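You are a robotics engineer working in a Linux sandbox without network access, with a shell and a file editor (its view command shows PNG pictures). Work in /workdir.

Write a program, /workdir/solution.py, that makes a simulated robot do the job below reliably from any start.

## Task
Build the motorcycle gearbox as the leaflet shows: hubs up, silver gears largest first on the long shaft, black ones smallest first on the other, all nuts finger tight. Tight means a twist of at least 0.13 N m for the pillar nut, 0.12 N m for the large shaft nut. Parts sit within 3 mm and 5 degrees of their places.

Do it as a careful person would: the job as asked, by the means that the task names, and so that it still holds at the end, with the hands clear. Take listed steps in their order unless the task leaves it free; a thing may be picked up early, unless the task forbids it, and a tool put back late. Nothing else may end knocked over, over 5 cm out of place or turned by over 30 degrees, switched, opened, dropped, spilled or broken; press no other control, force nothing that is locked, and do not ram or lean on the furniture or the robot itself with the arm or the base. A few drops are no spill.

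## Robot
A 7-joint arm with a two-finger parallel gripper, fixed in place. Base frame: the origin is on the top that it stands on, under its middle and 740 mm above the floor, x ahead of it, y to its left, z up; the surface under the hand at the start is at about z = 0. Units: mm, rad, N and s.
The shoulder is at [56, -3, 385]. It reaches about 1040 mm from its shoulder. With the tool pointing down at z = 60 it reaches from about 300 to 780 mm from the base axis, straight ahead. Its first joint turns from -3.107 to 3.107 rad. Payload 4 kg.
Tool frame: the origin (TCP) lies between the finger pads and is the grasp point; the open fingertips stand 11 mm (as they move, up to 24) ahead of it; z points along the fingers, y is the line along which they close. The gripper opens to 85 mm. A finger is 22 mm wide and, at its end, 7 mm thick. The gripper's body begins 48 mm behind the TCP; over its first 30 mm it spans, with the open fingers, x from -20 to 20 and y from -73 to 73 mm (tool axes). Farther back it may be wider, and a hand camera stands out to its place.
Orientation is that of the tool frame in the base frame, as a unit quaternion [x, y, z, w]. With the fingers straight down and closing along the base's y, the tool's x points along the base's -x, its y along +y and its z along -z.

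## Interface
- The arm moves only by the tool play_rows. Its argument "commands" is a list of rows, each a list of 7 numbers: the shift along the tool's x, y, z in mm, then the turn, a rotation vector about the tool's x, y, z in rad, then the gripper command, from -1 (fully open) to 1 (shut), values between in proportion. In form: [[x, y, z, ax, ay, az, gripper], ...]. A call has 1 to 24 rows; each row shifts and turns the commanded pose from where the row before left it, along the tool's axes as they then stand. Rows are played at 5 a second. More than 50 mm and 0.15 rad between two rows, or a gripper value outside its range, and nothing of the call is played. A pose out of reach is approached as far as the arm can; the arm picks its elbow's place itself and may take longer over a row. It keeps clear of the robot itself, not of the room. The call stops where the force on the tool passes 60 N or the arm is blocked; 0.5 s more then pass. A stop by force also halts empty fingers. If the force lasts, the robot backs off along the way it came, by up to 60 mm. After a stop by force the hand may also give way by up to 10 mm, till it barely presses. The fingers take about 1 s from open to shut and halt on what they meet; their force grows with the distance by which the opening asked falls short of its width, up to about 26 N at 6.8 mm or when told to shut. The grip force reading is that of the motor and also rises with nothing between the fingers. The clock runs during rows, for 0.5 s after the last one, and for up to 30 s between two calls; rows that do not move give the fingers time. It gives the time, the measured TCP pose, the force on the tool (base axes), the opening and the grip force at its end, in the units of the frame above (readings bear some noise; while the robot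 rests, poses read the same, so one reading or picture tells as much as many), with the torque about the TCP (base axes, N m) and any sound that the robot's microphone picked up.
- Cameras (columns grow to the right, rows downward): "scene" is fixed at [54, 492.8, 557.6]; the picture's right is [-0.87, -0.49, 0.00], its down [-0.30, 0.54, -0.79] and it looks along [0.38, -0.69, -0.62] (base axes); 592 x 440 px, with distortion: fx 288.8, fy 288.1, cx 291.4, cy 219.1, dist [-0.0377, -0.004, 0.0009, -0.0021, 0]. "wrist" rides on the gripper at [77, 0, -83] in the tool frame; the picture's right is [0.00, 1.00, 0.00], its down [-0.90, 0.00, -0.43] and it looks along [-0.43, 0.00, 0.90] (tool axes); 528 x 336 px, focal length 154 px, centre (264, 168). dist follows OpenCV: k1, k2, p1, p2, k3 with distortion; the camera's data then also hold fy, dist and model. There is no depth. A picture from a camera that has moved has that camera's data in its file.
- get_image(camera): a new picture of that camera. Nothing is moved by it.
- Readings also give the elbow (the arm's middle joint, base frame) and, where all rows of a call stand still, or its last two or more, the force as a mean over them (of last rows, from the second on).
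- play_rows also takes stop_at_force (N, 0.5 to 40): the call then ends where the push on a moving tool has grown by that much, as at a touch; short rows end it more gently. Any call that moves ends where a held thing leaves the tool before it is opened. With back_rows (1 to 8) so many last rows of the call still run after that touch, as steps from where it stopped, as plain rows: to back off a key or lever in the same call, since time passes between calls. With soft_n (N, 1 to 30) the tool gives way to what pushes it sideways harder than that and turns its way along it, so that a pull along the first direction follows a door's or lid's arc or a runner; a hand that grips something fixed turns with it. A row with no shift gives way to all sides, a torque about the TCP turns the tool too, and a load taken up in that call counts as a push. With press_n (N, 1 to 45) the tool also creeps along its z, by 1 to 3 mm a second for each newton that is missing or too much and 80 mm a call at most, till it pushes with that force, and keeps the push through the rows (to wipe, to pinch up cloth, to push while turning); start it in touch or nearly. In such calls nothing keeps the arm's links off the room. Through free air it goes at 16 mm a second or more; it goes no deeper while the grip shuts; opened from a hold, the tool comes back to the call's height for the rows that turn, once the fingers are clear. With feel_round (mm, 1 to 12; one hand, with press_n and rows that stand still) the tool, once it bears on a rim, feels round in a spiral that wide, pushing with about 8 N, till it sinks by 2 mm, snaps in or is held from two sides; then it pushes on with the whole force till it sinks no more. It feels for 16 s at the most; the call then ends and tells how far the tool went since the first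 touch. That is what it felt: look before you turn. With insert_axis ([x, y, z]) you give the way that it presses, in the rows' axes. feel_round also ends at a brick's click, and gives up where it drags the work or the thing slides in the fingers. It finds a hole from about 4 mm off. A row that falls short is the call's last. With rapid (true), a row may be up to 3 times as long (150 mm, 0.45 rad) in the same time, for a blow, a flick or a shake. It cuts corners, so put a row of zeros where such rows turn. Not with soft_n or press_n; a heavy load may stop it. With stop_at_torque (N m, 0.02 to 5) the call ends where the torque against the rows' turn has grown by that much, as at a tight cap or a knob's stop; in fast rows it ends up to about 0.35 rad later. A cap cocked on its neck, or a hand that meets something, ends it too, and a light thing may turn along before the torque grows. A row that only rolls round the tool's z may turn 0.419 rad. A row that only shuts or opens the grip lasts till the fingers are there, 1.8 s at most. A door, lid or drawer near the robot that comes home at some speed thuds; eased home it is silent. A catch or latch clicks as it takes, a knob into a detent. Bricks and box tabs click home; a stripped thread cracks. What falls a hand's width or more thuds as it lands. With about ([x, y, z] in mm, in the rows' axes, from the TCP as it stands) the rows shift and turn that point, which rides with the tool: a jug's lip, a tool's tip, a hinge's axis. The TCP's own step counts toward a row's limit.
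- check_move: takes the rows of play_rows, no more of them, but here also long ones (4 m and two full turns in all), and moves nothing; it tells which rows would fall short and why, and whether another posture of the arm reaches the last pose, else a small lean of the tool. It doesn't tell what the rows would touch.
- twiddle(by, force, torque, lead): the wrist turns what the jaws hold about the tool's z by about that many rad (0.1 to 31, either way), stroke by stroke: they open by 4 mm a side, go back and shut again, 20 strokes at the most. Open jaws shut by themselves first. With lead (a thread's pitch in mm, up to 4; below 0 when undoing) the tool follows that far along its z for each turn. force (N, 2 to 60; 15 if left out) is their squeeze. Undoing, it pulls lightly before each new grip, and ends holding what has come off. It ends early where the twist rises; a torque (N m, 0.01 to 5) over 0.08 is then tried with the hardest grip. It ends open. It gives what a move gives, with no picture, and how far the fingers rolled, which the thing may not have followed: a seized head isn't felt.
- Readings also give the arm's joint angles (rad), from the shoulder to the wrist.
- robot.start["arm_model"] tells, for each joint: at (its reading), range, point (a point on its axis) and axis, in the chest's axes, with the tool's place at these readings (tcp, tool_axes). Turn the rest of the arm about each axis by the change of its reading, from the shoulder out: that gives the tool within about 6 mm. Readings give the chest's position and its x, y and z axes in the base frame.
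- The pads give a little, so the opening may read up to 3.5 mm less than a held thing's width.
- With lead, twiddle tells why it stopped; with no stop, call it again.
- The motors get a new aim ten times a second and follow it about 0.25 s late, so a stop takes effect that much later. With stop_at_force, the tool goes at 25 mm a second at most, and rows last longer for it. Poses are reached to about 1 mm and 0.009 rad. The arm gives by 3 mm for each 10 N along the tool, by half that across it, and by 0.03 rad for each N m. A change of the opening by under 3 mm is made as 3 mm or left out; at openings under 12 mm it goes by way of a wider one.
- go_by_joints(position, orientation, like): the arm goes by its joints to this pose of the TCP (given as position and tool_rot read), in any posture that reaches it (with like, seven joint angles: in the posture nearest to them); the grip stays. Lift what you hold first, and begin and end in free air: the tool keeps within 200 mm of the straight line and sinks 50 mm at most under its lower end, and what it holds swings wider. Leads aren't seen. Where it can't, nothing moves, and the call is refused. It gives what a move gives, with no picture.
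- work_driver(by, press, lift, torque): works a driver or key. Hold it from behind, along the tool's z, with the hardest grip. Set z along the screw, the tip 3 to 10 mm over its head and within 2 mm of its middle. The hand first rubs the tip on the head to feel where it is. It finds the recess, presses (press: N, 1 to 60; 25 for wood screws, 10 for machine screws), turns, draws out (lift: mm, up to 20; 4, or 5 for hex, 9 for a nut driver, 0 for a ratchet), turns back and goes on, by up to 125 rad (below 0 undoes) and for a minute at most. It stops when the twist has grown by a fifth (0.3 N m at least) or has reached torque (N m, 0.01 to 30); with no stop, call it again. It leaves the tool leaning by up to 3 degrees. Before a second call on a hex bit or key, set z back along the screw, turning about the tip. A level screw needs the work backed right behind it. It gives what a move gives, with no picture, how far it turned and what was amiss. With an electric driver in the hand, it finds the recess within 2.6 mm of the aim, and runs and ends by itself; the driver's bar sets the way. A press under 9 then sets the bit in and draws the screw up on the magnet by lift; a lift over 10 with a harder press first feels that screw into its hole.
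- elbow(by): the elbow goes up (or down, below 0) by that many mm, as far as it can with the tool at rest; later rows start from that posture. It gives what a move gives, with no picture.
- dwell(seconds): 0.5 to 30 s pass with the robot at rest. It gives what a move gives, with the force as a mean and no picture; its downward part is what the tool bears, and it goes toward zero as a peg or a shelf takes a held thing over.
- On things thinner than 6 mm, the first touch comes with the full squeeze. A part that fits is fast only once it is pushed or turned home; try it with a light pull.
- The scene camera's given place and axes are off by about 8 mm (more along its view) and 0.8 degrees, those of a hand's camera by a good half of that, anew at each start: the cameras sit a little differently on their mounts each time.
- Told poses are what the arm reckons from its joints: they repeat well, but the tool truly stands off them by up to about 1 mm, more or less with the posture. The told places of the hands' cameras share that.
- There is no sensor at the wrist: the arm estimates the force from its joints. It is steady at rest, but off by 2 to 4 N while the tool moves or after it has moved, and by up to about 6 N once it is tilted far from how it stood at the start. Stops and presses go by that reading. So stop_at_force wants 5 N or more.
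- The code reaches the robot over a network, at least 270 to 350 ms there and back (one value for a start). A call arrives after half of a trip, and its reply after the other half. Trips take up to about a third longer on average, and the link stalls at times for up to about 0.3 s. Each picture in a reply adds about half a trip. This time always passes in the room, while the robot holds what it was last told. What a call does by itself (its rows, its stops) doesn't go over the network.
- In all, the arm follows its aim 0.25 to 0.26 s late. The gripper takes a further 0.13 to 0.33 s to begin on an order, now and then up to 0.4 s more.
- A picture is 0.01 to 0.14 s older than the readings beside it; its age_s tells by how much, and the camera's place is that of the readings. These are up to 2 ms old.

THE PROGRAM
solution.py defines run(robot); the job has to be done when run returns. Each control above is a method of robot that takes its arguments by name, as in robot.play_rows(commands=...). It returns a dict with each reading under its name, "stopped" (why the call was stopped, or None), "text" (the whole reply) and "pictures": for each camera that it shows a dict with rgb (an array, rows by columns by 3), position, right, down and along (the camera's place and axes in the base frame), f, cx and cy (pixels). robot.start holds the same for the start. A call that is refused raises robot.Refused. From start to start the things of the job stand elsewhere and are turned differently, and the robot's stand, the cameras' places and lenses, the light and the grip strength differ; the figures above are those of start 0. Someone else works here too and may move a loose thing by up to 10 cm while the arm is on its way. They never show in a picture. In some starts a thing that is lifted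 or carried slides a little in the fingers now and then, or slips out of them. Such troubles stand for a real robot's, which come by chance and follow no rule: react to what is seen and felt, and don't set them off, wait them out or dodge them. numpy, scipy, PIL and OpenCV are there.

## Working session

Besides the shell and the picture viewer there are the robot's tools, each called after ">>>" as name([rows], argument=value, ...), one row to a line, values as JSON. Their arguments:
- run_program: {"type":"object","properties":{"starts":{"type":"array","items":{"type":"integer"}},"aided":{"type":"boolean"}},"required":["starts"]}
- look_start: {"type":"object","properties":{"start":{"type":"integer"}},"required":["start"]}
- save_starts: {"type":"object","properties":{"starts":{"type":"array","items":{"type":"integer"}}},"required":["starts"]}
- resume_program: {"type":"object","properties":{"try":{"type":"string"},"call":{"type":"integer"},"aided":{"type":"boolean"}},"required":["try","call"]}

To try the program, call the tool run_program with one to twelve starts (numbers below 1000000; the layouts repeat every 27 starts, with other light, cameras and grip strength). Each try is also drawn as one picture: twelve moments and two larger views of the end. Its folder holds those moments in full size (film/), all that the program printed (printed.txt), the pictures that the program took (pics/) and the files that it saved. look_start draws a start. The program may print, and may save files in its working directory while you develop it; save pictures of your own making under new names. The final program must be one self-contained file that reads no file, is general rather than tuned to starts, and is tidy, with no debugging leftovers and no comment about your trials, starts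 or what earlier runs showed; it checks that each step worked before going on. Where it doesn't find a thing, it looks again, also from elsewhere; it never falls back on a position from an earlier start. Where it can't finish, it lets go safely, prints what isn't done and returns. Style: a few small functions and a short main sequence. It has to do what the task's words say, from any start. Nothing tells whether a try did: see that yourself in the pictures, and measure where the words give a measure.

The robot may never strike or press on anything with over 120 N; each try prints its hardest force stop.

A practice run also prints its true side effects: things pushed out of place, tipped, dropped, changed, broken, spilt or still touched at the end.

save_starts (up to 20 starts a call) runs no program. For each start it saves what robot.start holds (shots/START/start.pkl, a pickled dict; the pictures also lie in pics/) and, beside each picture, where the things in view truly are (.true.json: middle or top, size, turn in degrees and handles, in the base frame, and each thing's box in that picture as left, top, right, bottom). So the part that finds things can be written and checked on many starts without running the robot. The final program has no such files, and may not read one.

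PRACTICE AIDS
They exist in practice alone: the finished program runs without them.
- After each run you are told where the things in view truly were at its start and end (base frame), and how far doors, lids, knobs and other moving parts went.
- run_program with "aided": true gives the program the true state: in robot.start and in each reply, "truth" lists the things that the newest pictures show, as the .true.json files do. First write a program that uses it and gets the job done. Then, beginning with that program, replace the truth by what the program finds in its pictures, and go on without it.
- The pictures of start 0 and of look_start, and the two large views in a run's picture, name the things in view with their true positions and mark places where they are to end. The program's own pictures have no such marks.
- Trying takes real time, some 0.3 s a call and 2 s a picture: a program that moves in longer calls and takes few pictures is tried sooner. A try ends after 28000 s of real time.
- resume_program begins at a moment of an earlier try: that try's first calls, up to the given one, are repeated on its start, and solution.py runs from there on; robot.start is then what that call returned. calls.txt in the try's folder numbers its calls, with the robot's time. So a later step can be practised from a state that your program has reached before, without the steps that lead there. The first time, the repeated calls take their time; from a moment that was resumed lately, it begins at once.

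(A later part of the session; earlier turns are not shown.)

```bash
cd /workdir; ls runs | tail -30; wc -l src/*.py; for s in 258 269 264 256; do echo == $s; grep -E "TROUBLE|left the|PARTS|END" runs/027_start$s/log.txt | cut -c1-170 | uniq -c; done
```

```text
025_start200
025_start203
025_start204
025_start206
025_start208
025_start209
026_start218
026_start223
026_start226
026_start228
026_start231
026_start233
026_start234
026_start235
026_start236
026_start239
026_start241
026_start242
027_start244
027_start245
027_start248
027_start251
027_start255
027_start256
027_start258
027_start259
027_start264
027_start265
027_start267
027_start269
  160 src/a_arm.py
   53 src/b_view.py
  283 src/c_parts.py
  127 src/d_space.py
  156 src/e_worker.py
  361 src/f_job.py
 1140 total
== 258
      1  PARTS [282.6 -69.4   0. ] 224.93583695547335 [ 3.1  1.8  3.2 -0.7 -2.4  0.7] <largest silver gear [ 110.7 -475.1    0. ] y-52 s26 n6> <smallest black gear [735.7   7.9  
      1     . 101 0r  p=[ -24.5 -263.9  194.3] F=[-0.4 -0.4  0.8] Mz=-0.12 w=0.0 q3=0.0 heard: thud stopped: the held thing left the tool; the commanded pose is now the measured 
      1     TROUBLE a move was cut short
      1     . 115 0r  p=[ 216.9 -193.9  202.7] F=[-1.3 -0.8  0.1] Mz=-0.18 w=0.0 q3=0.0 heard: thud stopped: the held thing left the tool; the commanded pose is now the measured 
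      1     TROUBLE a move was cut short
     10    TROUBLE the large silver gear is not in sight
      1  END cpu 86.871755254
== 269
      1  PARTS [499.5  49.1   0. ] -0.10138201682400767 [ 0.7 -3.  12.1  4.3 -3.   2.4] <largest silver gear [659.1 183.7   0. ] y-12 s32 n6> <smallest black gear [961.5 -28.8   
      3    TROUBLE the fingers missed the pillar nut
      9   TROUBLE the pillar nut is out of reach
      1  END cpu 134.017212324
== 264
      1  PARTS [141.9 213.    0. ] 315.0086125475859 [ 4.8 -0.2  9.8  3.8  0.5 10.8] <largest silver gear [469.9 163.2   0. ] y37 s46 n10> <smallest black gear [-36.7 284.7   0. 
      1    TROUBLE the fingers missed the large black gear
      2    TROUBLE the largest black gear does not go on
      1    TROUBLE something is in the way of the largest black gear
      1    TROUBLE the largest black gear does not go on
      1    TROUBLE something is in the way of the largest black gear
      1     . 394 1r  p=[140.9 207.5 164.8] F=[-0.3 -0.1 -2.1] Mz=-0.29 w=24.0 q3=0.0 stopped in row 1: the held thing left the tool; the commanded pose is now the measured one
      1  END cpu 66.640510821
== 256
      1  PARTS [389.8 -34.1   0. ] 315.0786608595496 [-1.3 -2.3 -3.3  7.2 16.6  6.7] <largest silver gear [520.    9.8   0. ] y13 s92 n14> <smallest black gear [437.4  73.6   0. 
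      1     . 77 0r  p=[424.1  42.2 143.4] F=[ 0.7 -0.1  1.4] Mz=0.22 w=0.0 q3=0.0 heard: thud stopped: the held thing left the tool; the commanded pose is now the measured one q
      1     TROUBLE a move was cut short
      2    TROUBLE the fingers missed the smallest black gear
      1     TROUBLE the fingers missed the smallest black gear
      1      TROUBLE a move was cut short
      7    TROUBLE the smallest black gear is not in sight
      1  END cpu 79.078144265
```

```bash
cd /workdir; cat src/a_arm.py src/b_view.py src/c_parts.py
```

```text
from collections import namedtuple
from contextlib import suppress
from itertools import product

import cv2
import numpy as np
from scipy import ndimage
from scipy.optimize import least_squares, linear_sum_assignment
from scipy.spatial.transform import Rotation

UP = np.array([0., 0., 1.])


class Trouble(Exception):
    """A setback that is worth another try."""


class Stuck(Exception):
    """The job can't go on."""


# ---------------------------------------------------------------- the arm

SHOULDER = np.array([60., 0., 385.])
UPPER_ARM, FOREARM, HAND = 420.8, 314.4, 309.6
SPAN = (248., 728.)         # usable distances from shoulder to wrist
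JOINT_LIMITS = np.array([3., 2., 1., 2.6, 2.8, 1.95, 2.9])
TIP = 24.                   # nearly shut fingertips stand this far ahead of the TCP
CAMERA = np.array([77., 0., -83.])


def turn(axes, *angles):
    """Rotation matrices from intrinsic Euler angles, which may be arrays."""
    angles = np.stack(np.broadcast_arrays(*angles), -1)
    matrices = Rotation.from_euler(axes, angles.reshape(-1, len(axes))).as_matrix()
    return matrices.reshape(angles.shape[:-1] + (3, 3))


def level(heading):
    return np.stack([np.cos(heading), np.sin(heading), np.zeros_like(heading)], -1)


def tool_axes(heading, lean):
    """The tool pointing down with its camera toward `heading`, and leaning that way by `lean`."""
    return turn('ZXY', heading, np.pi, lean)


def apart(a, b):
    """Distance on the level."""
    return np.linalg.norm(a[..., :2] - b[..., :2], axis=-1)


def azimuth(point):
    return np.arctan2(point[..., 1] - SHOULDER[1], point[..., 0] - SHOULDER[0])


def between(a, b):
    """The angle between two headings."""
    return abs((a - b + np.pi) % (2 * np.pi) - np.pi)


def posture(p, R):
    """Elbow-up joint angles for tool poses, and the reach to spare (mm, below 0: none)."""
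    wrist = p - HAND * R[..., 2] - SHOULDER
    span = np.linalg.norm(wrist, axis=-1)
    bend = np.arccos((np.clip(span, *SPAN) ** 2 - UPPER_ARM ** 2 - FOREARM ** 2) / (2 * UPPER_ARM * FOREARM))
    swing = azimuth(wrist + SHOULDER)
    pitch = np.arccos(wrist[..., 2] / span) - np.arctan2(FOREARM * np.sin(bend), UPPER_ARM + FOREARM * np.cos(bend))
    M = turn('ZY', swing, pitch + bend).swapaxes(-1, -2) @ R * [-1, -1, 1]
    side = np.where(M[..., 0, 2] < 0, -1, 1)
    q5 = -np.arctan2(side * M[..., 1, 2], side * M[..., 0, 2])
    q6 = side * np.arccos(np.clip(M[..., 2, 2], -1, 1))
    q7 = -np.arctan2(side * M[..., 2, 1], -side * M[..., 2, 0])
    spare = np.min([span - SPAN[0], SPAN[1] - span, 100 * (1.95 - abs(q6)), 100 * (2.9 - abs(q7))], 0)
    return np.stack([swing, pitch, 0 * swing, bend, q5, q6, q7], -1), spare


def pose_at(q):
    """Tool position, tool axes and elbow for joint angles."""
    upper = turn('ZYZ', q[..., 0], q[..., 1], -q[..., 2])
    fore = upper @ turn('YZ', q[..., 3], -q[..., 4])
    R = fore @ turn('YZ', q[..., 5], np.pi - q[..., 6])
    elbow = SHOULDER + UPPER_ARM * upper[..., 2]
    return elbow + FOREARM * fore[..., 2] + HAND * R[..., 2], R, elbow


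class Arm:
    """The robot's controls in the base frame. Keeps the commanded pose (p, R), which rows start from."""

    def __init__(self, robot):
        self.robot, self.now, self.opening = robot, robot.start, 85.
        self.p, self.R = self.measured()

    def measured(self):
        return np.array(self.now['position']), Rotation.from_quat(self.now['tool_rot']).as_matrix()

    def joints(self):
        return np.array(self.now['joint angles'])

    def width(self):
        return self.now['gripper_width']

    def arrived(self, p, R):
        """Note where a call meant to end; False if it ended elsewhere."""
        at, axes = self.measured()
        miss = max(np.linalg.norm(at - p), 30 * np.linalg.norm(axes - R))
        there = miss < 8 and not self.now['stopped'] and 'out of reach' not in self.now['text']
        self.p, self.R = (p, R) if there else (at, axes)
        return there or (miss < 5 and not self.now['stopped'])

    def play(self, rows, **options):
        self.now = self.robot.play_rows(commands=[[*map(float, row), 1 - self.opening / 42.5] for row in rows], **options)

    def follow(self, poses, **options):
        """Move through the poses in rows; False if the arm fell short."""
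        rows, ends, p, R = [], [], self.p, self.R
        for goal, axes in poses:
            spin = Rotation.from_matrix(R.T @ axes).as_rotvec()
            count = int(max(np.linalg.norm(goal - p) / 45, np.linalg.norm(spin) / .145)) + 1
            for end in np.linspace(p, goal, count + 1)[1:]:
                rows.append([*R.T @ (end - p), *spin / count])
                p, R = end, R @ Rotation.from_rotvec(spin / count).as_matrix()
                ends.append((p, R))
        for first in range(0, len(rows), 24):
            self.play(rows[first:first + 24], **options)
            if not self.arrived(*ends[first:first + 24][-1]):
                return False
        return True

    def line(self, goal, **options):
        return self.follow([(goal, self.R)], **options)

    def twist(self, centre, angle, **options):
        """Turn about the upright through `centre`; the angle really made."""
        p, R = self.p, self.R
        turns = turn('Z', np.linspace(0, angle, int(abs(angle) / .14) + 2)[1:])
        self.follow([(centre + Z @ (p - centre), Z @ R) for Z in turns], **options)
        return angle / 2 + Rotation.from_matrix(self.R @ (turn('Z', angle / 2) @ R).T).as_rotvec()[2]

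    def feel(self, reach, force):
        """Press down lightly and feel round for the hole."""
        self.play(np.zeros((2, 6)), press_n=force, feel_round=reach, insert_axis=(-self.R[2]).tolist())
        self.p, self.R = self.measured()

    def jaws(self, opening):
        self.opening = min(float(opening), 85.)
        self.follow([(self.p, self.R)])

    def swing(self, q):
        """Go to these joint angles; by rows where the robot refuses to go by its joints."""
        p, R, _ = pose_at(q)
        try:
            self.now = self.robot.go_by_joints(position=p.tolist(), like=q.tolist(),
                                               orientation=Rotation.from_matrix(R).as_quat().tolist())
            return self.arrived(p, R)
        except self.robot.Refused:
            p, R, _ = pose_at(np.linspace(self.joints(), q, 400))
            turns = Rotation.from_matrix(R[:-1].swapaxes(1, 2) @ R[1:]).magnitude()
            rows = np.maximum(np.linalg.norm(np.diff(p, axis=0), axis=1) / 40, turns / .12).cumsum()
            return self.follow((p[i], R[i]) for i in np.r_[np.searchsorted(rows, np.arange(1, rows[-1])), -1])

# ---------------------------------------------------------------- pictures

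class View:
    """A picture of the hand camera, sorted into bench and things.
    `mount` corrects the camera's place by a shift (mm) and a turn (mrad) in its own axes."""

    def __init__(self, picture, mount):
        self.f = picture['f']
        self.K = np.array([[self.f, 0, picture['cx'] - .5], [0, self.f, picture['cy'] - .5], [0, 0, 1]])
        axes = np.array([picture['right'], picture['down'], picture['along']]).T
        self.origin = picture['position'] + axes @ mount[:3]
        self.axes = axes @ Rotation.from_rotvec(mount[3:] / 1000).as_matrix()
        self.rgb = picture['rgb'].astype('f4')
        log = np.log(cv2.GaussianBlur(self.rgb, (0, 0), .7) + 4)
        tint = log[..., 1:2] - log[..., ::2]
        green = np.median(tint[(tint > .05).all(-1)], 0)
        for _ in range(3):
            green = np.median(tint[np.linalg.norm(tint - green, axis=-1) < .1], 0)
        self.tint, self.light = tint - green, np.log(self.rgb.mean(-1) + 4)
        self.bench = np.linalg.norm(self.tint, axis=-1) < .11
        for _ in range(2):
            weight = self.bench.astype('f4') + 1e-4
            self.tone = self.light - cv2.GaussianBlur(self.light * weight, (0, 0), 12) / cv2.GaussianBlur(weight, (0, 0), 12)
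            self.bench &= self.tone > -.5
        self.red = (self.tint[..., 0] < -.45) & (self.tint[..., 1] < 0)
        self.blue = (self.tint[..., 0] > .1) & (self.tint[..., 1] < -.3)
        self.wood = ndimage.binary_opening((self.tint[..., 0] < -.42) & (self.tint[..., 1] > .12), np.ones((7, 7)))
        rows, columns = np.indices(self.bench.shape)
        self.fingers = (rows > 178) & (abs(columns - self.K[0, 2]) < rows - 125)

    def project(self, points):
        pixels = (points - self.origin) @ self.axes @ self.K.T
        return pixels[..., :2] / pixels[..., 2:]

    def sample(self, image, points):
        pixels = self.project(points)
        return ndimage.map_coordinates(image, [pixels[..., 1], pixels[..., 0]], order=int(image.dtype != bool))

    def ground(self, pixels, z=0.):
        """Where the rays through these pixels meet the level z."""
        rays = (pixels - self.K[:2, 2]) / self.K.diagonal()[:2] @ self.axes[:, :2].T + self.axes[:, 2]
        return self.origin + rays * (z - self.origin[2]) / np.minimum(rays[..., 2:], -1e-3)

    def flatten(self, image, z, corner, cell, shape):
        """The image as it falls on the level z; rows run along x, columns along y."""
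        grid = np.c_[[0, cell, 0], [cell, 0, 0], np.r_[corner, z] - self.origin]
        return cv2.warpPerspective(image, self.K @ self.axes.T @ grid, shape[::-1],
                                   flags=cv2.INTER_LINEAR | cv2.WARP_INVERSE_MAP)

    def within(self, reach):
        """The pixels that meet the bench's level this near to the camera."""
        return np.linalg.norm(self.ground(np.dstack(np.indices(self.bench.shape)[::-1])) - self.origin, axis=-1) < reach


# ---------------------------------------------------------------- the parts

def circle(count):
    return level(np.linspace(0, 2 * np.pi, count, endpoint=False))


def stack(*discs):
    return [(0, 0, z, radius) for z, radius in discs]


class Kind:
    """A part. Its shape is the hull of level discs (x, y, z, radius). It is gripped across `width` by jaws
    opened `play` wider, with the fingertips no lower than `floor` and `beyond` its middle."""

    def __init__(self, name, discs, colour, width, floor, teeth=0, beyond=0, play=12):
        self.name, self.discs, self.colour, self.teeth = name, np.array(discs, float), colour, teeth
        self.width, self.gape, self.floor, self.beyond = width, width + play, floor, beyond
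        self.radius = np.max(np.hypot(*self.discs[:, :2].T) + self.discs[:, 3])
        self.height = self.discs[:, 2].max()
        points = self.discs[:, None, :3] + self.discs[:, None, 3:] * np.vstack([COMPASS, COMPASS[::2] / 2])
        self.points = points.reshape(-1, 3)[np.unique(points.reshape(-1, 3) // 4, axis=0, return_index=True)[1]]

    def balls(self, foot, yaw):
        return np.c_[foot + self.points @ turn('Z', yaw).T, np.full(len(self.points), .5)]

    def upturned(self):
        """The same part lying on its hub, to be gripped by the rim."""
        discs = self.discs * [1, 1, -1, 1] + [0, 0, self.height, 0]
        return Kind(self.name, discs.clip(0, [0, 0, self.height, 99]), self.colour, 2 * self.radius, 2.5, beyond=6)


def gear(name, teeth, colour, shadow):
    hub = min(13, teeth - 3)
    return Kind(name, stack((-shadow, teeth + 1), (10, teeth + 1), (18, hub)), colour, 2 * hub, 10.8, teeth)


COMPASS = circle(24)
# Colours: brightness, green over red, green over blue, all set against the bench; then the edge's blur (px).
SILVER, STEEL, BLACK = (.68, -.2, -.14, -.1), (.15, -.21, -.14, .1), (-.58, -.19, -.12, -.45)
BRASS, RED, BLUE, POLISHED = (.38, -.34, .25, 1.2), (.47, -.48, -.09, .3), (.3, .22, -.62, .5), (.9, -.19, -.14, -.6)
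SILVER_GEARS = [gear(f'{size} silver gear', teeth, SILVER, -1)
                for size, teeth in (('largest', 30), ('large', 26), ('small', 22), ('smallest', 18))]
BLACK_GEARS = [gear(f'{size} black gear', teeth, BLACK, teeth / 8)
               for size, teeth in (('smallest', 12), ('small', 16), ('large', 20), ('largest', 24))]
SPROCKET = Kind('front sprocket', stack((0, 29.5), (4.5, 29.5), (16, 13)), STEEL, 26, 9, 14)
BEARING = Kind('shaft bearing', stack((3.5, 16), (9, 16)), RED, 32, 2)
PILLAR_NUT = Kind('pillar nut', stack((-2, 10), (11, 9)), BRASS, 17, 3)
SHAFT_NUT = Kind('large shaft nut', stack((-2.5, 13), (11, 12)), BLACK, 22, 3)
BRIDGE = Kind('bearing bridge', [(x, 0, z, np.interp(abs(x), [21, 70], [22.5, 14])) for x in range(-70, 71, 7) for z in (0, 12)],
              BLUE, 45, 2.5)
SLEEVE = Kind('pillar sleeve', stack(*((z, 9.5) for z in np.linspace(0, 76, 9))), POLISHED, 19, 52)
LYING = Kind('pillar sleeve', [(x, 9.5 * y, 9.5 + 9.5 * z, 0) for x in np.linspace(-38, 38, 9) for y, z, _ in circle(12)],
             POLISHED, 19, 2, beyond=-12)
ENDWAYS = Kind('pillar sleeve', LYING.discs, POLISHED, 76, 7)     # a lying sleeve, gripped by its ends
ASKEW = Kind('bearing bridge', BRIDGE.discs, BLUE, 45, 2.5, play=35)     # the bridge, gripped at a slant
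ROUND = [*SILVER_GEARS, *BLACK_GEARS, SPROCKET, BEARING, PILLAR_NUT, SHAFT_NUT]


def fit_outline(view, pixels, free, kind):
    """Lay a kind's shape over the free sides of a patch: its foot, its yaw, and how far size and shape are off (px)."""
    support = (view.ground(cv2.convexHull(pixels)[:, 0]) @ COMPASS.T).max(0)
    foot, yaw = 2 * support @ COMPASS / len(COMPASS), np.angle(support @ (COMPASS @ [1, 1j, 0]) ** 2) / 2
    scale = view.origin[2] / (view.origin[2] - kind.discs[:, 2:3])
    for _ in range(4):
        arms = kind.discs[:, :2] @ level(yaw + np.array([0, np.pi / 2]))
        reach = (view.origin + (foot + arms - view.origin) * scale) @ COMPASS.T + kind.discs[:, 3:] * scale
        outer, misses = reach.argmax(0), support - reach.max(0)
        slopes = scale[outer] * np.c_[COMPASS[:, :2], np.cross(arms[outer], COMPASS)[:, 2], np.ones(len(COMPASS))]
        step = np.linalg.lstsq(slopes[free], misses[free], rcond=None)[0]
        foot, yaw = foot + [*step[:2], 0], yaw + step[2]
    pixel = np.linalg.norm(foot - view.origin) / view.f
    return foot, yaw, step[3] / pixel, np.std((misses - slopes @ step)[free]) / pixel


def toothing(view, foot, kind):
    """How plainly the rim shows just this kind's number of teeth."""
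    rim = foot + 7 * UP + np.array([(kind.radius - inset) * circle(128) for inset in (0, 1, 2)])
    power = abs(np.fft.rfft(view.sample(view.light, rim).mean(0))) ** 2
    return np.clip(np.sqrt(power[kind.teeth] / (np.delete(power, kind.teeth)[8:33].mean() + 1e-6)) - 2, 0, 4)


def guess_patch(view, pixels, free, kinds, slack=1):
    """What a patch could be, by colour, size, shape and teeth: {kind: (score, foot, yaw)}."""
    tone, tint = view.tone[pixels[:, 1], pixels[:, 0]], view.tint[pixels[:, 1], pixels[:, 0]]
    colour = np.array([np.percentile(tone, 85), max(np.percentile(tint[:, 0], 10), -.5), np.median(tint[:, 1])])
    guesses = {}
    for kind in kinds:
        score = 14 - np.sum(((colour - kind.colour[:3]) / [.27, .08, .08] / slack) ** 2)
        if score > 0:
            foot, yaw, size, shape = fit_outline(view, pixels, free, kind)
            score -= (((size - kind.colour[3]) / .55) ** 2 + (shape / .5) ** 2) / slack ** 2
        if score > 0:
            guesses[kind] = free.mean() * (score + (2 * toothing(view, foot, kind) if kind.teeth else 0)), foot, yaw
    return guesses


def patches(view, mask, kinds, slack):
    """Guesses for each patch of the mask that is wholly in view."""
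    inside = ndimage.binary_erosion(view.within(750))
    labels, _ = ndimage.label(mask, np.ones((3, 3)))
    for label, box in enumerate(ndimage.find_objects(labels), 1):
        pixels = np.argwhere(labels[box] == label) + [box[0].start, box[1].start]
        if len(pixels) > 15 and inside[tuple(pixels.T)].all():
            yield guess_patch(view, pixels[:, ::-1].astype('i4'), np.ones(len(COMPASS), bool), kinds, slack)


def bulges(view, mask):
    """Guesses for each round stretch of the mask that touches something else."""
    cell, corner = 1.5, view.origin[:2] - 300
    gaps, _ = ndimage.label(view.flatten((~mask).astype('u1'), 6, corner, cell, (400, 400)))
    depth = cell * ndimage.distance_transform_edt((gaps == 0) | (np.bincount(gaps.ravel())[gaps] < 200))
    pixels = np.argwhere(mask)[:, ::-1].astype('i4')
    points = view.ground(pixels, 6)
    for peak in np.argwhere((depth == ndimage.maximum_filter(depth, 9)) & (depth > 8) & (depth < 36)):
        middle, bound = np.r_[corner + cell * peak, 6], 1.2 * depth[tuple(peak)]
        ring = middle + (bound + 4) * COMPASS
        free = ndimage.minimum_filter(view.sample(view.bench, ring), 3, mode='wrap')
        if .5 <= free.mean() < 1 and view.sample(~view.fingers, ring).all():
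            yield guess_patch(view, pixels[apart(points, middle) < bound + 2], free,
                              [kind for kind in ROUND if kind.radius < bound])


def outlined_parts(view):
    plain = ~view.bench & ~ndimage.binary_dilation(ndimage.binary_opening(view.blue) | view.wood, iterations=2)
    bright = ndimage.binary_opening(plain & (view.tone > .1) & (view.tint[..., 0] > -.33) & (view.tint[..., 1] < 0))
    return [*patches(view, plain, ROUND, 1), *bulges(view, plain & (view.tone < .1)), *bulges(view, plain),
            *patches(view, view.blue, [BRIDGE], 2), *patches(view, bright, [LYING], 2)]


def standing_sleeves(view):
    """A standing sleeve mirrors the bench: all that shows is the ring of its top, round a dark bore."""
    cell = max(view.origin[2] - SLEEVE.height, 150) / 280
    corner = view.origin[:2] - 250 * cell
    clear = ndimage.binary_erosion(view.within(600) & ~view.fingers, iterations=6).astype('u1')
    light, clear = (view.flatten(image, SLEEVE.height, corner, cell, (501, 501)) for image in (view.light, clear))
    light, bore = (cv2.GaussianBlur(light, (0, 0), blur / cell) for blur in (.8, 1.7))
    ring, outside = (np.array([cv2.warpAffine(light, np.c_[np.eye(2), way[:2] * radius / cell], light.shape)
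                               for way in circle(12)]) for radius in (7.7, 12.5))
    rim = (ring - outside).mean(0)
    match = np.minimum(np.sort(ring, 0)[1] - bore, 3 * rim) * clear
    window = np.argwhere(np.ones((2 * int(3 / cell) + 1,) * 2)) - int(3 / cell)
    for peak in np.argwhere((match > .3) & (match == ndimage.maximum_filter(match, int(20 / cell)))):
        near = np.clip(peak + window, 0, 500)
        weights = np.maximum(rim[tuple(near.T)] - .8 * rim[tuple(near.T)].max(), 0)
        foot = np.r_[corner + cell * weights @ near / weights.sum(), 0]
        green = view.sample(view.bench, foot + SLEEVE.height * UP + 16 * COMPASS).mean()
        yield {SLEEVE: (min(15 * match[tuple(peak)], 12) * np.clip(2 * green - .4, .1, 1), foot, 0.)}


Sighting = namedtuple('Sighting', 'origin axes guesses')


class Spot:
    """A place on the bench where something has been seen, and what it may be."""

    def __init__(self, family):
        self.family, self.scores, self.sightings = family, {}, []
        self.kind = self.foot = self.yaw = None

    def add(self, view, guesses):
        trust = .1 if SLEEVE in guesses and not self.sightings else 1
        self.sightings.append(Sighting(view.origin, view.axes, guesses))
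        for kind, (score, foot, _) in guesses.items():
            nearness = 300 / max(np.linalg.norm(foot - view.origin), 200)
            self.scores[kind] = self.scores.get(kind, 0) + trust * score * nearness ** 2
        self.settle(max(self.scores, key=self.scores.get))

    def settle(self, kind):
        """Take it for this kind, and place it by the latest sighting from close above, else by the best."""
        origins, feet, yaws = map(np.array, zip(*((origin, *guesses[kind][1:])
                                                  for origin, _, guesses in self.sightings[::-1] if kind in guesses)))
        best = (np.maximum(origins[:, 2], 290) + 3 * np.maximum(apart(feet, origins) - .7 * origins[:, 2], 0)).argmin()
        if kind is SLEEVE:  # it may stand on something flat
            rays = feet + kind.height * UP - origins
            tries = [feet + rays * rise / rays[:, 2:] for rise in (0, 6, 12)]
            feet = min(tries, key=lambda hits: abs(hits - np.median(hits, 0)).mean() + hits[0, 2] / 50)
        self.kind, self.foot, self.yaw = kind, feet[best], yaws[best]

    def score(self):
        return self.scores[self.kind]

    def balls(self):
        return self.kind.balls(self.foot, self.yaw)

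    def seen_in(self, view):
        return self.sightings[-1].origin is view.origin

    def doubt(self, factor):
        self.scores = {kind: factor * score for kind, score in self.scores.items()}

    def check(self, view):
        """Doubt the spot if a picture that should show it doesn't; False if it shows bare bench there."""
        probes = self.foot + self.kind.height * UP + np.vstack([r * circle(8) for r in np.linspace(3, .8 * self.kind.radius, 4)])
        ray = probes.mean(0) - view.origin
        if self.seen_in(view) or ray @ view.axes[:, 2] < 50 or np.linalg.norm(ray) > 600:
            return True
        if view.sample(~view.fingers, probes).all() and ray[2] < -.8 * max(np.linalg.norm(ray), 120):
            self.doubt(1 - .3 * min(300 / np.linalg.norm(ray), 1) ** 2)
        return not view.sample(view.bench, probes).all()


def track(spots, view):
    """The spots, brought up to date with a picture."""
    found = filter(None, (*outlined_parts(view), *standing_sleeves(view)))
    for guesses in sorted(found, key=lambda guesses: -max(guess[0] for guess in guesses.values())):
        kind = max(guesses, key=lambda kind: guesses[kind][0])
        family, foot = ROUND if kind in ROUND else kind, guesses[kind][1]
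        same = [spot for spot in spots if spot.family is family and apart(spot.foot, foot) < 15]
        behind = view.ground(view.project(foot + kind.height * UP), 14)
        rival = max((spot.score() for spot in spots if spot.family is ROUND and apart(spot.foot, behind) < 12), default=0)
        if kind in (SLEEVE, LYING) and rival > max([8, *map(Spot.score, same)]):
            continue
        if not any(spot.seen_in(view) for spot in same) and not (kind is LYING and view.sample(view.fingers, foot[None])):
            spots = [spot for spot in spots if spot not in same] + [max(same, key=Spot.score, default=Spot(family))]
            spots[-1].add(view, guesses)
    return [spot for spot in spots if spot.check(view)]


def identify(spots, wanted):
    """Share the spots out among the wanted kinds; None where no spot fits."""
    forms = [[LYING if kind is SLEEVE and spot.family is LYING else kind for spot in spots] for kind in wanted]
    scores = np.array([[spot.scores.get(form, 0) for form, spot in zip(row, spots)] + [3.5] * len(wanted) for row in forms])
    found = [None] * len(wanted)
    for row, column in zip(*linear_sum_assignment(np.log(scores + 1), maximize=True)) if wanted else ():
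        if column < len(spots):
            found[row] = spots[column]
            found[row].settle(forms[row][column])
    return found


def mount_error(spots):
    """The further correction of the hand camera's mount that makes all sightings of each part agree best."""
    sightings = [(index, origin, axes, (guesses[spot.kind][1] + 6 * UP - origin) @ axes) for index, spot in enumerate(spots)
                 for origin, axes, guesses in spot.sightings if spot.kind in guesses and spot.kind in ROUND]
    if not sightings:
        raise Trouble('no parts are in sight')
    part, origins, axes, rays = map(np.array, zip(*sightings))
    weights = 1 / (.3 + (np.linalg.norm(rays, axis=1, keepdims=True) / 400) ** 2)
    share = np.equal.outer(part, part) * weights.T ** 2

    def misses(error):
        starts = origins + axes @ error[:3]
        ways = np.einsum('nij,nj->ni', axes, Rotation.from_rotvec(error[3:] / 1000).apply(rays))
        hits = (starts + ways * (6 - starts[:, 2:]) / ways[:, 2:])[:, :2]
        return np.r_[(weights * (hits - share @ hits / share.sum(1, keepdims=True))).ravel(), error / 10]
    return least_squares(misses, np.zeros(6), loss='soft_l1', f_scale=.7).x


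def locate_base(views, rough):
    """The middle of the red plate and the heading from there to the long shaft; None if it isn't there."""
    corner, red, bench = rough[:2] - 200, 1e-6, 1e-6
    for view in views:
        weight = (300 / np.linalg.norm(view.origin - rough)) ** 4 * view.within(650)
        reds, greens = ([view.flatten((mask * weight).astype('f4'), z, corner, 1, (400, 400)) for z in (0, 6)]
                        for mask in (view.red, view.bench))
        red, bench = red + np.minimum(*reds), bench + np.maximum(*greens)
    edges = np.r_[np.linspace(-110, 110, 45) + 55j, 117 + 1j * np.linspace(-50, 50, 21)]
    outward = np.where(edges.real < 117, 1j, 1)
    edges, outward = np.r_[edges, -edges], np.r_[outward, -outward]

    def best_match(angle):
        """How well an outline at this angle can have bench outside and red inside (up to 2), and the pose."""
        kernel = np.zeros((281, 281))
        for side in 1, -1:
            places = (edges + 3 * side * outward) * np.exp(1j * angle) + 140.5 + 140.5j
            kernel[places.real.astype(int), places.imag.astype(int)] = side / len(edges)
        match = cv2.filter2D((bench - red) / (bench + red + .05), -1, kernel, borderType=cv2.BORDER_CONSTANT)
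        return match.max(), *np.unravel_index(match.argmax(), match.shape), angle

    def read(image, pose, offsets):
        places = pose[0] + 1j * pose[1] + offsets * np.exp(1j * pose[2])
        return ndimage.map_coordinates(image, [places.real, places.imag], order=1)

    match, *pose = max(map(best_match, np.radians(range(0, 180, 2))))
    share = ndimage.gaussian_filter(bench / (red + bench), 1.5)
    fit = least_squares(lambda pose: read(share, pose, edges + pose[3] * outward) - .5, [*pose, 1],
                        x_scale=[1, 1, .01, 1], loss='soft_l1', f_scale=.1)
    if match < 1.3 or np.median(abs(fit.fun)) > .2 or abs(fit.x[3]) > 3:
        return None
    flanks = (np.arange(25, 55) + np.array([[44j], [-44j]])).ravel()  # the casting is wider by the long shaft
    return np.r_[corner + fit.x[:2], 0], fit.x[2] + np.pi * (read(red, fit.x, flanks).sum() > read(red, fit.x, -flanks).sum())
```

```bash
cd /workdir; cat src/d_space.py src/e_worker.py
```

```text
# ---------------------------------------------------------------- keeping clear

def tip_ahead(opening):
    return np.interp(opening, [26, 45, 62, 85], [TIP, 21.8, 18.3, 11])


def hand_boxes(shut, wide):
    """The hand, with the jaws anywhere between two openings, as rounded boxes (low, high, radius; mirrored in y)."""
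    tip, inner, outer = tip_ahead(shut), shut / 2, wide / 2
    return [((-11, inner, tip - 38), (11, outer + 7, tip), 0),
            ((-16, inner + 2, -80), (16, min(outer + 29, 71), tip - 40), 3),
            ((-18, -40, -80), (18, 40, -50), 2),
            ((-14, -14, -325), (14, 14, -105), 32),
            ((-57, -20, -120), (-33, 20, -80), 4),
            ((66, -15, -115), (100, 15, -80), 6),
            ((35, -46, -162), (80, 46, -140), 6)]


def clearance(balls, boxes, p, R, elbow):
    """For each pose, the least gap from the hand and forearm to the bench and the balls (x, y, z, radius)."""
    spread = np.linalg.norm(p - p.mean(0), axis=1).max()
    balls = balls[np.linalg.norm(balls[:, :3] - p.mean(0), axis=1) < spread + 500]
    gaps = []
    for p, R, elbow in zip(p, R, elbow):
        local = (balls[:, :3] - p) @ R
        wrist, fore = np.array([0, 0, -HAND]), (elbow - p) @ R + [0, 0, HAND]
        along = np.clip((local - wrist) @ fore / FOREARM ** 2, 0, 1)
        beside = np.linalg.norm(local - wrist - along[:, None] * fore, axis=1) - balls[:, 3] - 55
        gap = np.min(beside[balls[:, 2] < 300], initial=99)
        local[:, 1] = abs(local[:, 1])
        near = (abs(local[:, 0]) < 170) & (local[:, 1] < 130) & (local[:, 2] < 130)
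        local, radii = local[near], balls[near, 3]
        for index, (low, high, radius) in enumerate(boxes):
            outside = np.maximum(low - local, local - high)
            distance = np.linalg.norm(np.maximum(outside, 0), axis=1) + np.minimum(outside.max(1), 0)
            gap = np.min(distance - radii - radius, initial=gap)
            if index:
                gap = min(gap, p[2] + np.minimum(R[2] * low, R[2] * high).sum() - radius)
        gaps.append(gap)
    return np.array(gaps)


def column(x, y, low, top, radius):
    """An upright post as a row of balls."""
    return [(x, y, z, radius) for z in np.linspace(low, top - .7 * radius, int(1.5 * (top - low) / radius))]


def slab(low, high, top, radius):
    """A level plate between two corners as a layer of balls."""
    xs, ys = (np.linspace(a + radius, b - radius, int((b - a) / (radius + 3))) for a, b in zip(low, high))
    return [(x, y, top - radius, radius) for x in xs for y in ys]


STAND = np.array(column(-55, 165, 100, 1000, 35) + column(60, 0, 100, 440, 55) + slab((-95, -138), (130, 223), 108, 10)
                 + [(x, y, 30, 30) for x, y, _ in 95 * COMPASS])


class Space:
    """The room over the bench: a cell counts as solid until the bench has been seen through it."""
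    CELL, CORNER, SHAPE = 8., np.array([-700., -1000.]), (226, 251)
    LEVELS = np.arange(4., 280., CELL)

    def __init__(self):
        self.solid = np.ones((len(self.LEVELS), *self.SHAPE), bool)
        self.places = self.CORNER + self.CELL * np.dstack(np.indices(self.SHAPE))
        self.green, self.red, self.inland = np.zeros((3, *self.SHAPE))
        self.seen_from = np.full(self.SHAPE, np.inf)
        self.walls = np.zeros((0, 3))

    def carve(self, view):
        def flat(mask, z=0.):
            return view.flatten(mask.astype('u1'), z, self.CORNER, self.CELL, self.SHAPE) > 0
        seen, away = flat(view.within(800) & ~view.fingers), apart(self.places, view.origin)
        self.green += seen * np.where(flat(view.bench), 1, -1) / (away + 100)
        self.red += seen * np.where(flat(view.red), 1, -1) / (away + 100)
        self.seen_from[seen] = np.minimum(self.seen_from, away)[seen]
        through = ndimage.binary_erosion(view.bench & view.within(900), np.ones((5, 5)))
        for solid, z in zip(self.solid, self.LEVELS[self.LEVELS < view.origin[2] - 30]):
            solid &= ~flat(through, z)
        self.outline(np.argwhere(ndimage.binary_opening(self.green > 0, iterations=4)))

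    def outline(self, cells):
        """How far each place lies inside the bench's outline; a wall may stand at each edge far from the robot."""
        if len(cells):
            hull = cv2.convexHull(cells.astype('i4'))[:, 0]
            inside = cv2.fillConvexPoly(np.zeros(self.SHAPE, 'u1'), hull[:, ::-1].copy(), 1)
            self.inland = self.CELL * ndimage.distance_transform_edt(inside)
            outward = (np.roll(hull, -1, 0) - hull)[:, ::-1] * [1, -1]
            outward = outward / np.linalg.norm(outward, axis=1, keepdims=True)
            reach = np.sum(outward * (self.CORNER + self.CELL * hull - SHOULDER[:2]), 1)
            self.walls = np.c_[outward, reach][reach > 430]

    def wall_gaps(self, p, R):
        points = np.array([p, p + R @ CAMERA, p - HAND * R[..., 2]])[..., :2] - SHOULDER[:2]
        return np.min(np.min(self.walls[:, 2] - points @ self.walls[:, :2].T, -1, initial=999) - [[55], [35], [55]], 0)

    def under(self, balls):
        """The places under and just round these balls."""
        mask = np.zeros(self.SHAPE, 'u1')
        for row, place, size in np.unique(np.round(np.c_[balls[:, :2] - self.CORNER, balls[:, 3] + 15] / self.CELL), axis=0):
            cv2.circle(mask, (int(place), int(row)), int(size), 1, -1)
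        return mask > 0

    def clutter(self, known):
        """The surface of whatever else stands on the bench, overhanging by 45 degrees at most, as balls."""
        solid = self.solid & ~self.under(known)
        solid[0] &= self.inland > 40
        solid &= self.inland > 0
        for below, layer in zip(solid, solid[1:]):
            layer &= ndimage.maximum_filter(below, 3)
        height, row, place = np.nonzero(solid & ~ndimage.binary_erosion(solid))
        return np.c_[self.places[row, place], self.LEVELS[height], np.full(len(height), 3.)]

    def next_look(self, near, height, allowed):
        """The middle of a stretch of bench not yet seen well from this height, or None."""
        away = apart(self.places, SHOULDER)
        unseen = (self.inland > 60) & (self.seen_from > height / 2) & (away > 130) & (away < 1000)
        allowed = allowed & (self.inland > 120) & (away > 260) & (away < 900) & (abs(azimuth(self.places)) < 2.1)
        gain = ndimage.gaussian_filter(unseen * 1., height / 38) * allowed
        return self.best(gain / (400 + apart(self.places, near))) if gain.max() > .12 else None

    def reddest(self):
        return self.best(ndimage.gaussian_filter(1. * (self.red > 0) * (self.inland > 60), 13))

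    def best(self, worth):
        return np.r_[self.places.reshape(-1, 2)[worth.argmax()], 0]


# ---------------------------------------------------------------- looking and getting about

class Scout(Arm):
    """The arm with its hand camera and what it has found out about the bench."""

    def __init__(self, robot, wanted):
        super().__init__(robot)
        self.wanted = wanted        # the kinds still to be fitted, the next one first
        self.fixed = STAND          # balls of all that stays where it is
        self.load = []              # the box round what the hand holds
        self.pictures, self.mount = [], np.zeros(6)
        self.space, self.spots = Space(), []

    def parts(self):
        return identify(self.spots, self.wanted)

    def candidates(self):
        """The spots taken for the next kind."""
        return [spot for kind, spot in zip(self.wanted, self.parts()) if spot and kind is self.wanted[0]]

    def obstacles(self, but=None):
        parts = [spot for spot in self.parts() if spot]
        clutter = self.space.clutter(np.vstack([self.fixed, *(spot.balls() for spot in parts)]))
        return np.vstack([self.fixed, clutter, *(spot.balls() for spot in parts if spot is not but)])

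    def gaps(self, balls, boxes, p, R):
        """For each pose, the least of what the arm has to spare in reach and in room (mm)."""
        p, R = np.array(p), np.broadcast_to(R, (len(p), 3, 3))
        q, spare = posture(p, R)
        gaps = np.minimum(self.space.wall_gaps(p, R), np.where(spare < 0, spare - 50, spare + 2))
        able = spare >= 0
        if able.any():
            gaps[able] = np.minimum(gaps[able], clearance(balls, boxes, *pose_at(q[able])))
        return gaps

    def routes(self, p, R):
        """Ways to a pose as lists of joint angles: straight, then higher and nearer to the robot."""
        start, goal = self.joints(), posture(p, R)[0]
        yield [start, goal]
        for reach, rise in product((1000, 560, 430), (0, 40, 90, 150, 220)):
            height, vias = min(max(self.p[2], p[2]) + rise, 380), []
            for end, axes in (self.p, self.R), (p, R):
                via = SHOULDER + (end - SHOULDER) * min(1, reach / apart(end, SHOULDER))
                via[2] = max(end[2], height)
                if np.linalg.norm(via - end) > 20:
                    vias.append(np.clip(posture(via, axes)[0], -JOINT_LIMITS, JOINT_LIMITS))
            yield [start, *vias, goal]

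    def travel(self, p, R):
        """Go to a pose by the first route that is clear, else by the clearest. The route is cut into
        nearly straight stretches, so that the robot takes no way of its own."""
        balls, boxes, rated = self.obstacles(), hand_boxes(0, self.opening) + self.load, []
        for stops in self.routes(p, R):
            path = pose_at(np.vstack([np.linspace(a, b, 16) for a, b in zip(stops, stops[1:])]))
            gaps = np.minimum(clearance(balls, boxes, *path), self.space.wall_gaps(*path[:2]))
            lack = np.maximum(min(25, gaps[0] - 4, gaps[-1] - 4) - gaps, 0)
            rated.append((np.sum(lack ** 2), len(rated), stops))
            if not lack.any():
                break
        stops = min(rated)[2]
        for a, b in zip(stops, stops[1:]):
            way = pose_at(np.linspace(a, b, 9))[0]
            bow = np.linalg.norm((way - np.linspace(way[0], way[-1], 9)) * [1, 1, 4], axis=1).max()
            if not all(self.swing(q) for q in np.linspace(a, b, int(np.sqrt(bow / 100)) + 2)[1:]):
                raise Trouble('a move was cut short')

    def take_in(self, picture):
        view = View(picture, self.mount)
        self.space.carve(view)
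        self.spots = track(self.spots, view)
        return view

    def look(self):
        self.pictures.append(self.robot.get_image(camera='wrist')['pictures']['wrist'])
        return self.take_in(self.pictures[-1])

    def look_at(self, target, nearest, swivel=0.):
        """Take a picture from as straight above and as near as can be; None if there is no such pose."""
        swivels, lean, distance = (values.ravel() for values in np.meshgrid(
            np.radians(np.arange(-150, 181, 30)), np.radians([-30, -20, -10, 0, 15, 30, 45, 60]),
            nearest + np.array([0, 40, 90, 150, 230])))
        R = tool_axes(azimuth(target) + swivel + swivels, lean)
        aside = np.clip(lean, -.14, .26)
        p = target - np.einsum('nij,nj->ni', R, CAMERA + distance[:, None] * turn('Y', -aside)[..., 2])
        q, spare = posture(p, R)
        awkward = 2 * abs(q[:, 4]) + 20 * np.maximum(q[:, 0] - 1.4, 0) + 20 * np.maximum(-q[:, 1], 0)
        cost = 10 * abs(lean) + 30 * abs(lean - aside) + 3 * abs(swivels) + distance / 20 + awkward
        balls, boxes = self.obstacles(), hand_boxes(0, self.opening)
        for i in np.argsort(cost):
            if spare[i] > 0 and self.gaps(balls, boxes, p[i:i + 1], R[i])[0] > 15:
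                self.travel(p[i], R[i])
                return self.look()
        return None

    def sweep(self, height, swivel=0., enough=lambda: False):
        """Look over the bench, beginning near the hand."""
        allowed = True
        self.space.seen_from[:] = np.inf
        while not enough() and (place := self.space.next_look(self.p, height, allowed)) is not None:
            allowed = allowed & (apart(self.space.places, place) > 100)
            self.look_at(place, height, swivel)

    def look_round(self, place):
        """Look from high up at the room all round a place, since what hasn't been seen counts as solid."""
        for way in circle(6):
            self.look_at(place + 100 * way, 400)

    def calibrate(self):
        """Correct the camera's mount, and go through all pictures again."""
        self.mount = self.mount + mount_error(filter(None, self.parts()))
        self.space, self.spots = Space(), []
        for picture in self.pictures:
            self.take_in(picture)

    def confirm(self, spot, swivel, aside=0):
        """Take a close look at a spot, from above or from somewhat aside; whether it shows."""
        aim = spot.foot + aside * level(azimuth(spot.foot) + swivel)
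        view = self.look_at(aim, 170 + spot.kind.radius + spot.kind.height, swivel)
        if not (view and spot.seen_in(view)):
            spot.doubt(.5)
        return view and spot.seen_in(view)

    def study(self):
        """Map the bench and the parts; the middle of the gearbox's base and its heading."""
        self.look()
        self.sweep(420)
        rough = self.space.reddest()
        for offset, swivel, distance in ((-100j, -1.6, 330), (0, -1.6, 280), (70, 0, 300), (-70, 0, 330),
                                         (0, 1.6, 280), (100j, 1.6, 330)):
            self.look_at(rough + abs(offset) * level(azimuth(rough) + np.angle(offset)), distance, swivel)
        self.calibrate()
        base = locate_base((View(picture, self.mount) for picture in self.pictures), rough)
        if not base:
            raise Trouble('the base is not in sight')
        return base

    def take_stock(self):
        """Look for missing parts and check the doubtful ones, so that none is in the way unawares."""
        for swivel in 0, 1.2, -1.2:
            self.sweep(320, swivel, lambda: all(self.parts()))
            for spot in filter(None, self.parts()):
                if spot.score() < 15:
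                    self.confirm(spot, swivel)

    def find(self):
        """The spot of the next part, fresh from a close look."""
        for swivel, aside in (0, 0), (0, 70), (1.2, 70), (-1.2, 70), (.6, 0), (-.6, -70):
            self.sweep(320, swivel, self.candidates)
            spot = max(self.candidates(), key=lambda spot: (spot.kind.height, spot.score()), default=None)
            if not spot:
                break
            if self.confirm(spot, swivel, aside) and spot in self.candidates():
                return spot
        raise Trouble(f'the {self.wanted[0].name} is not in sight')
```

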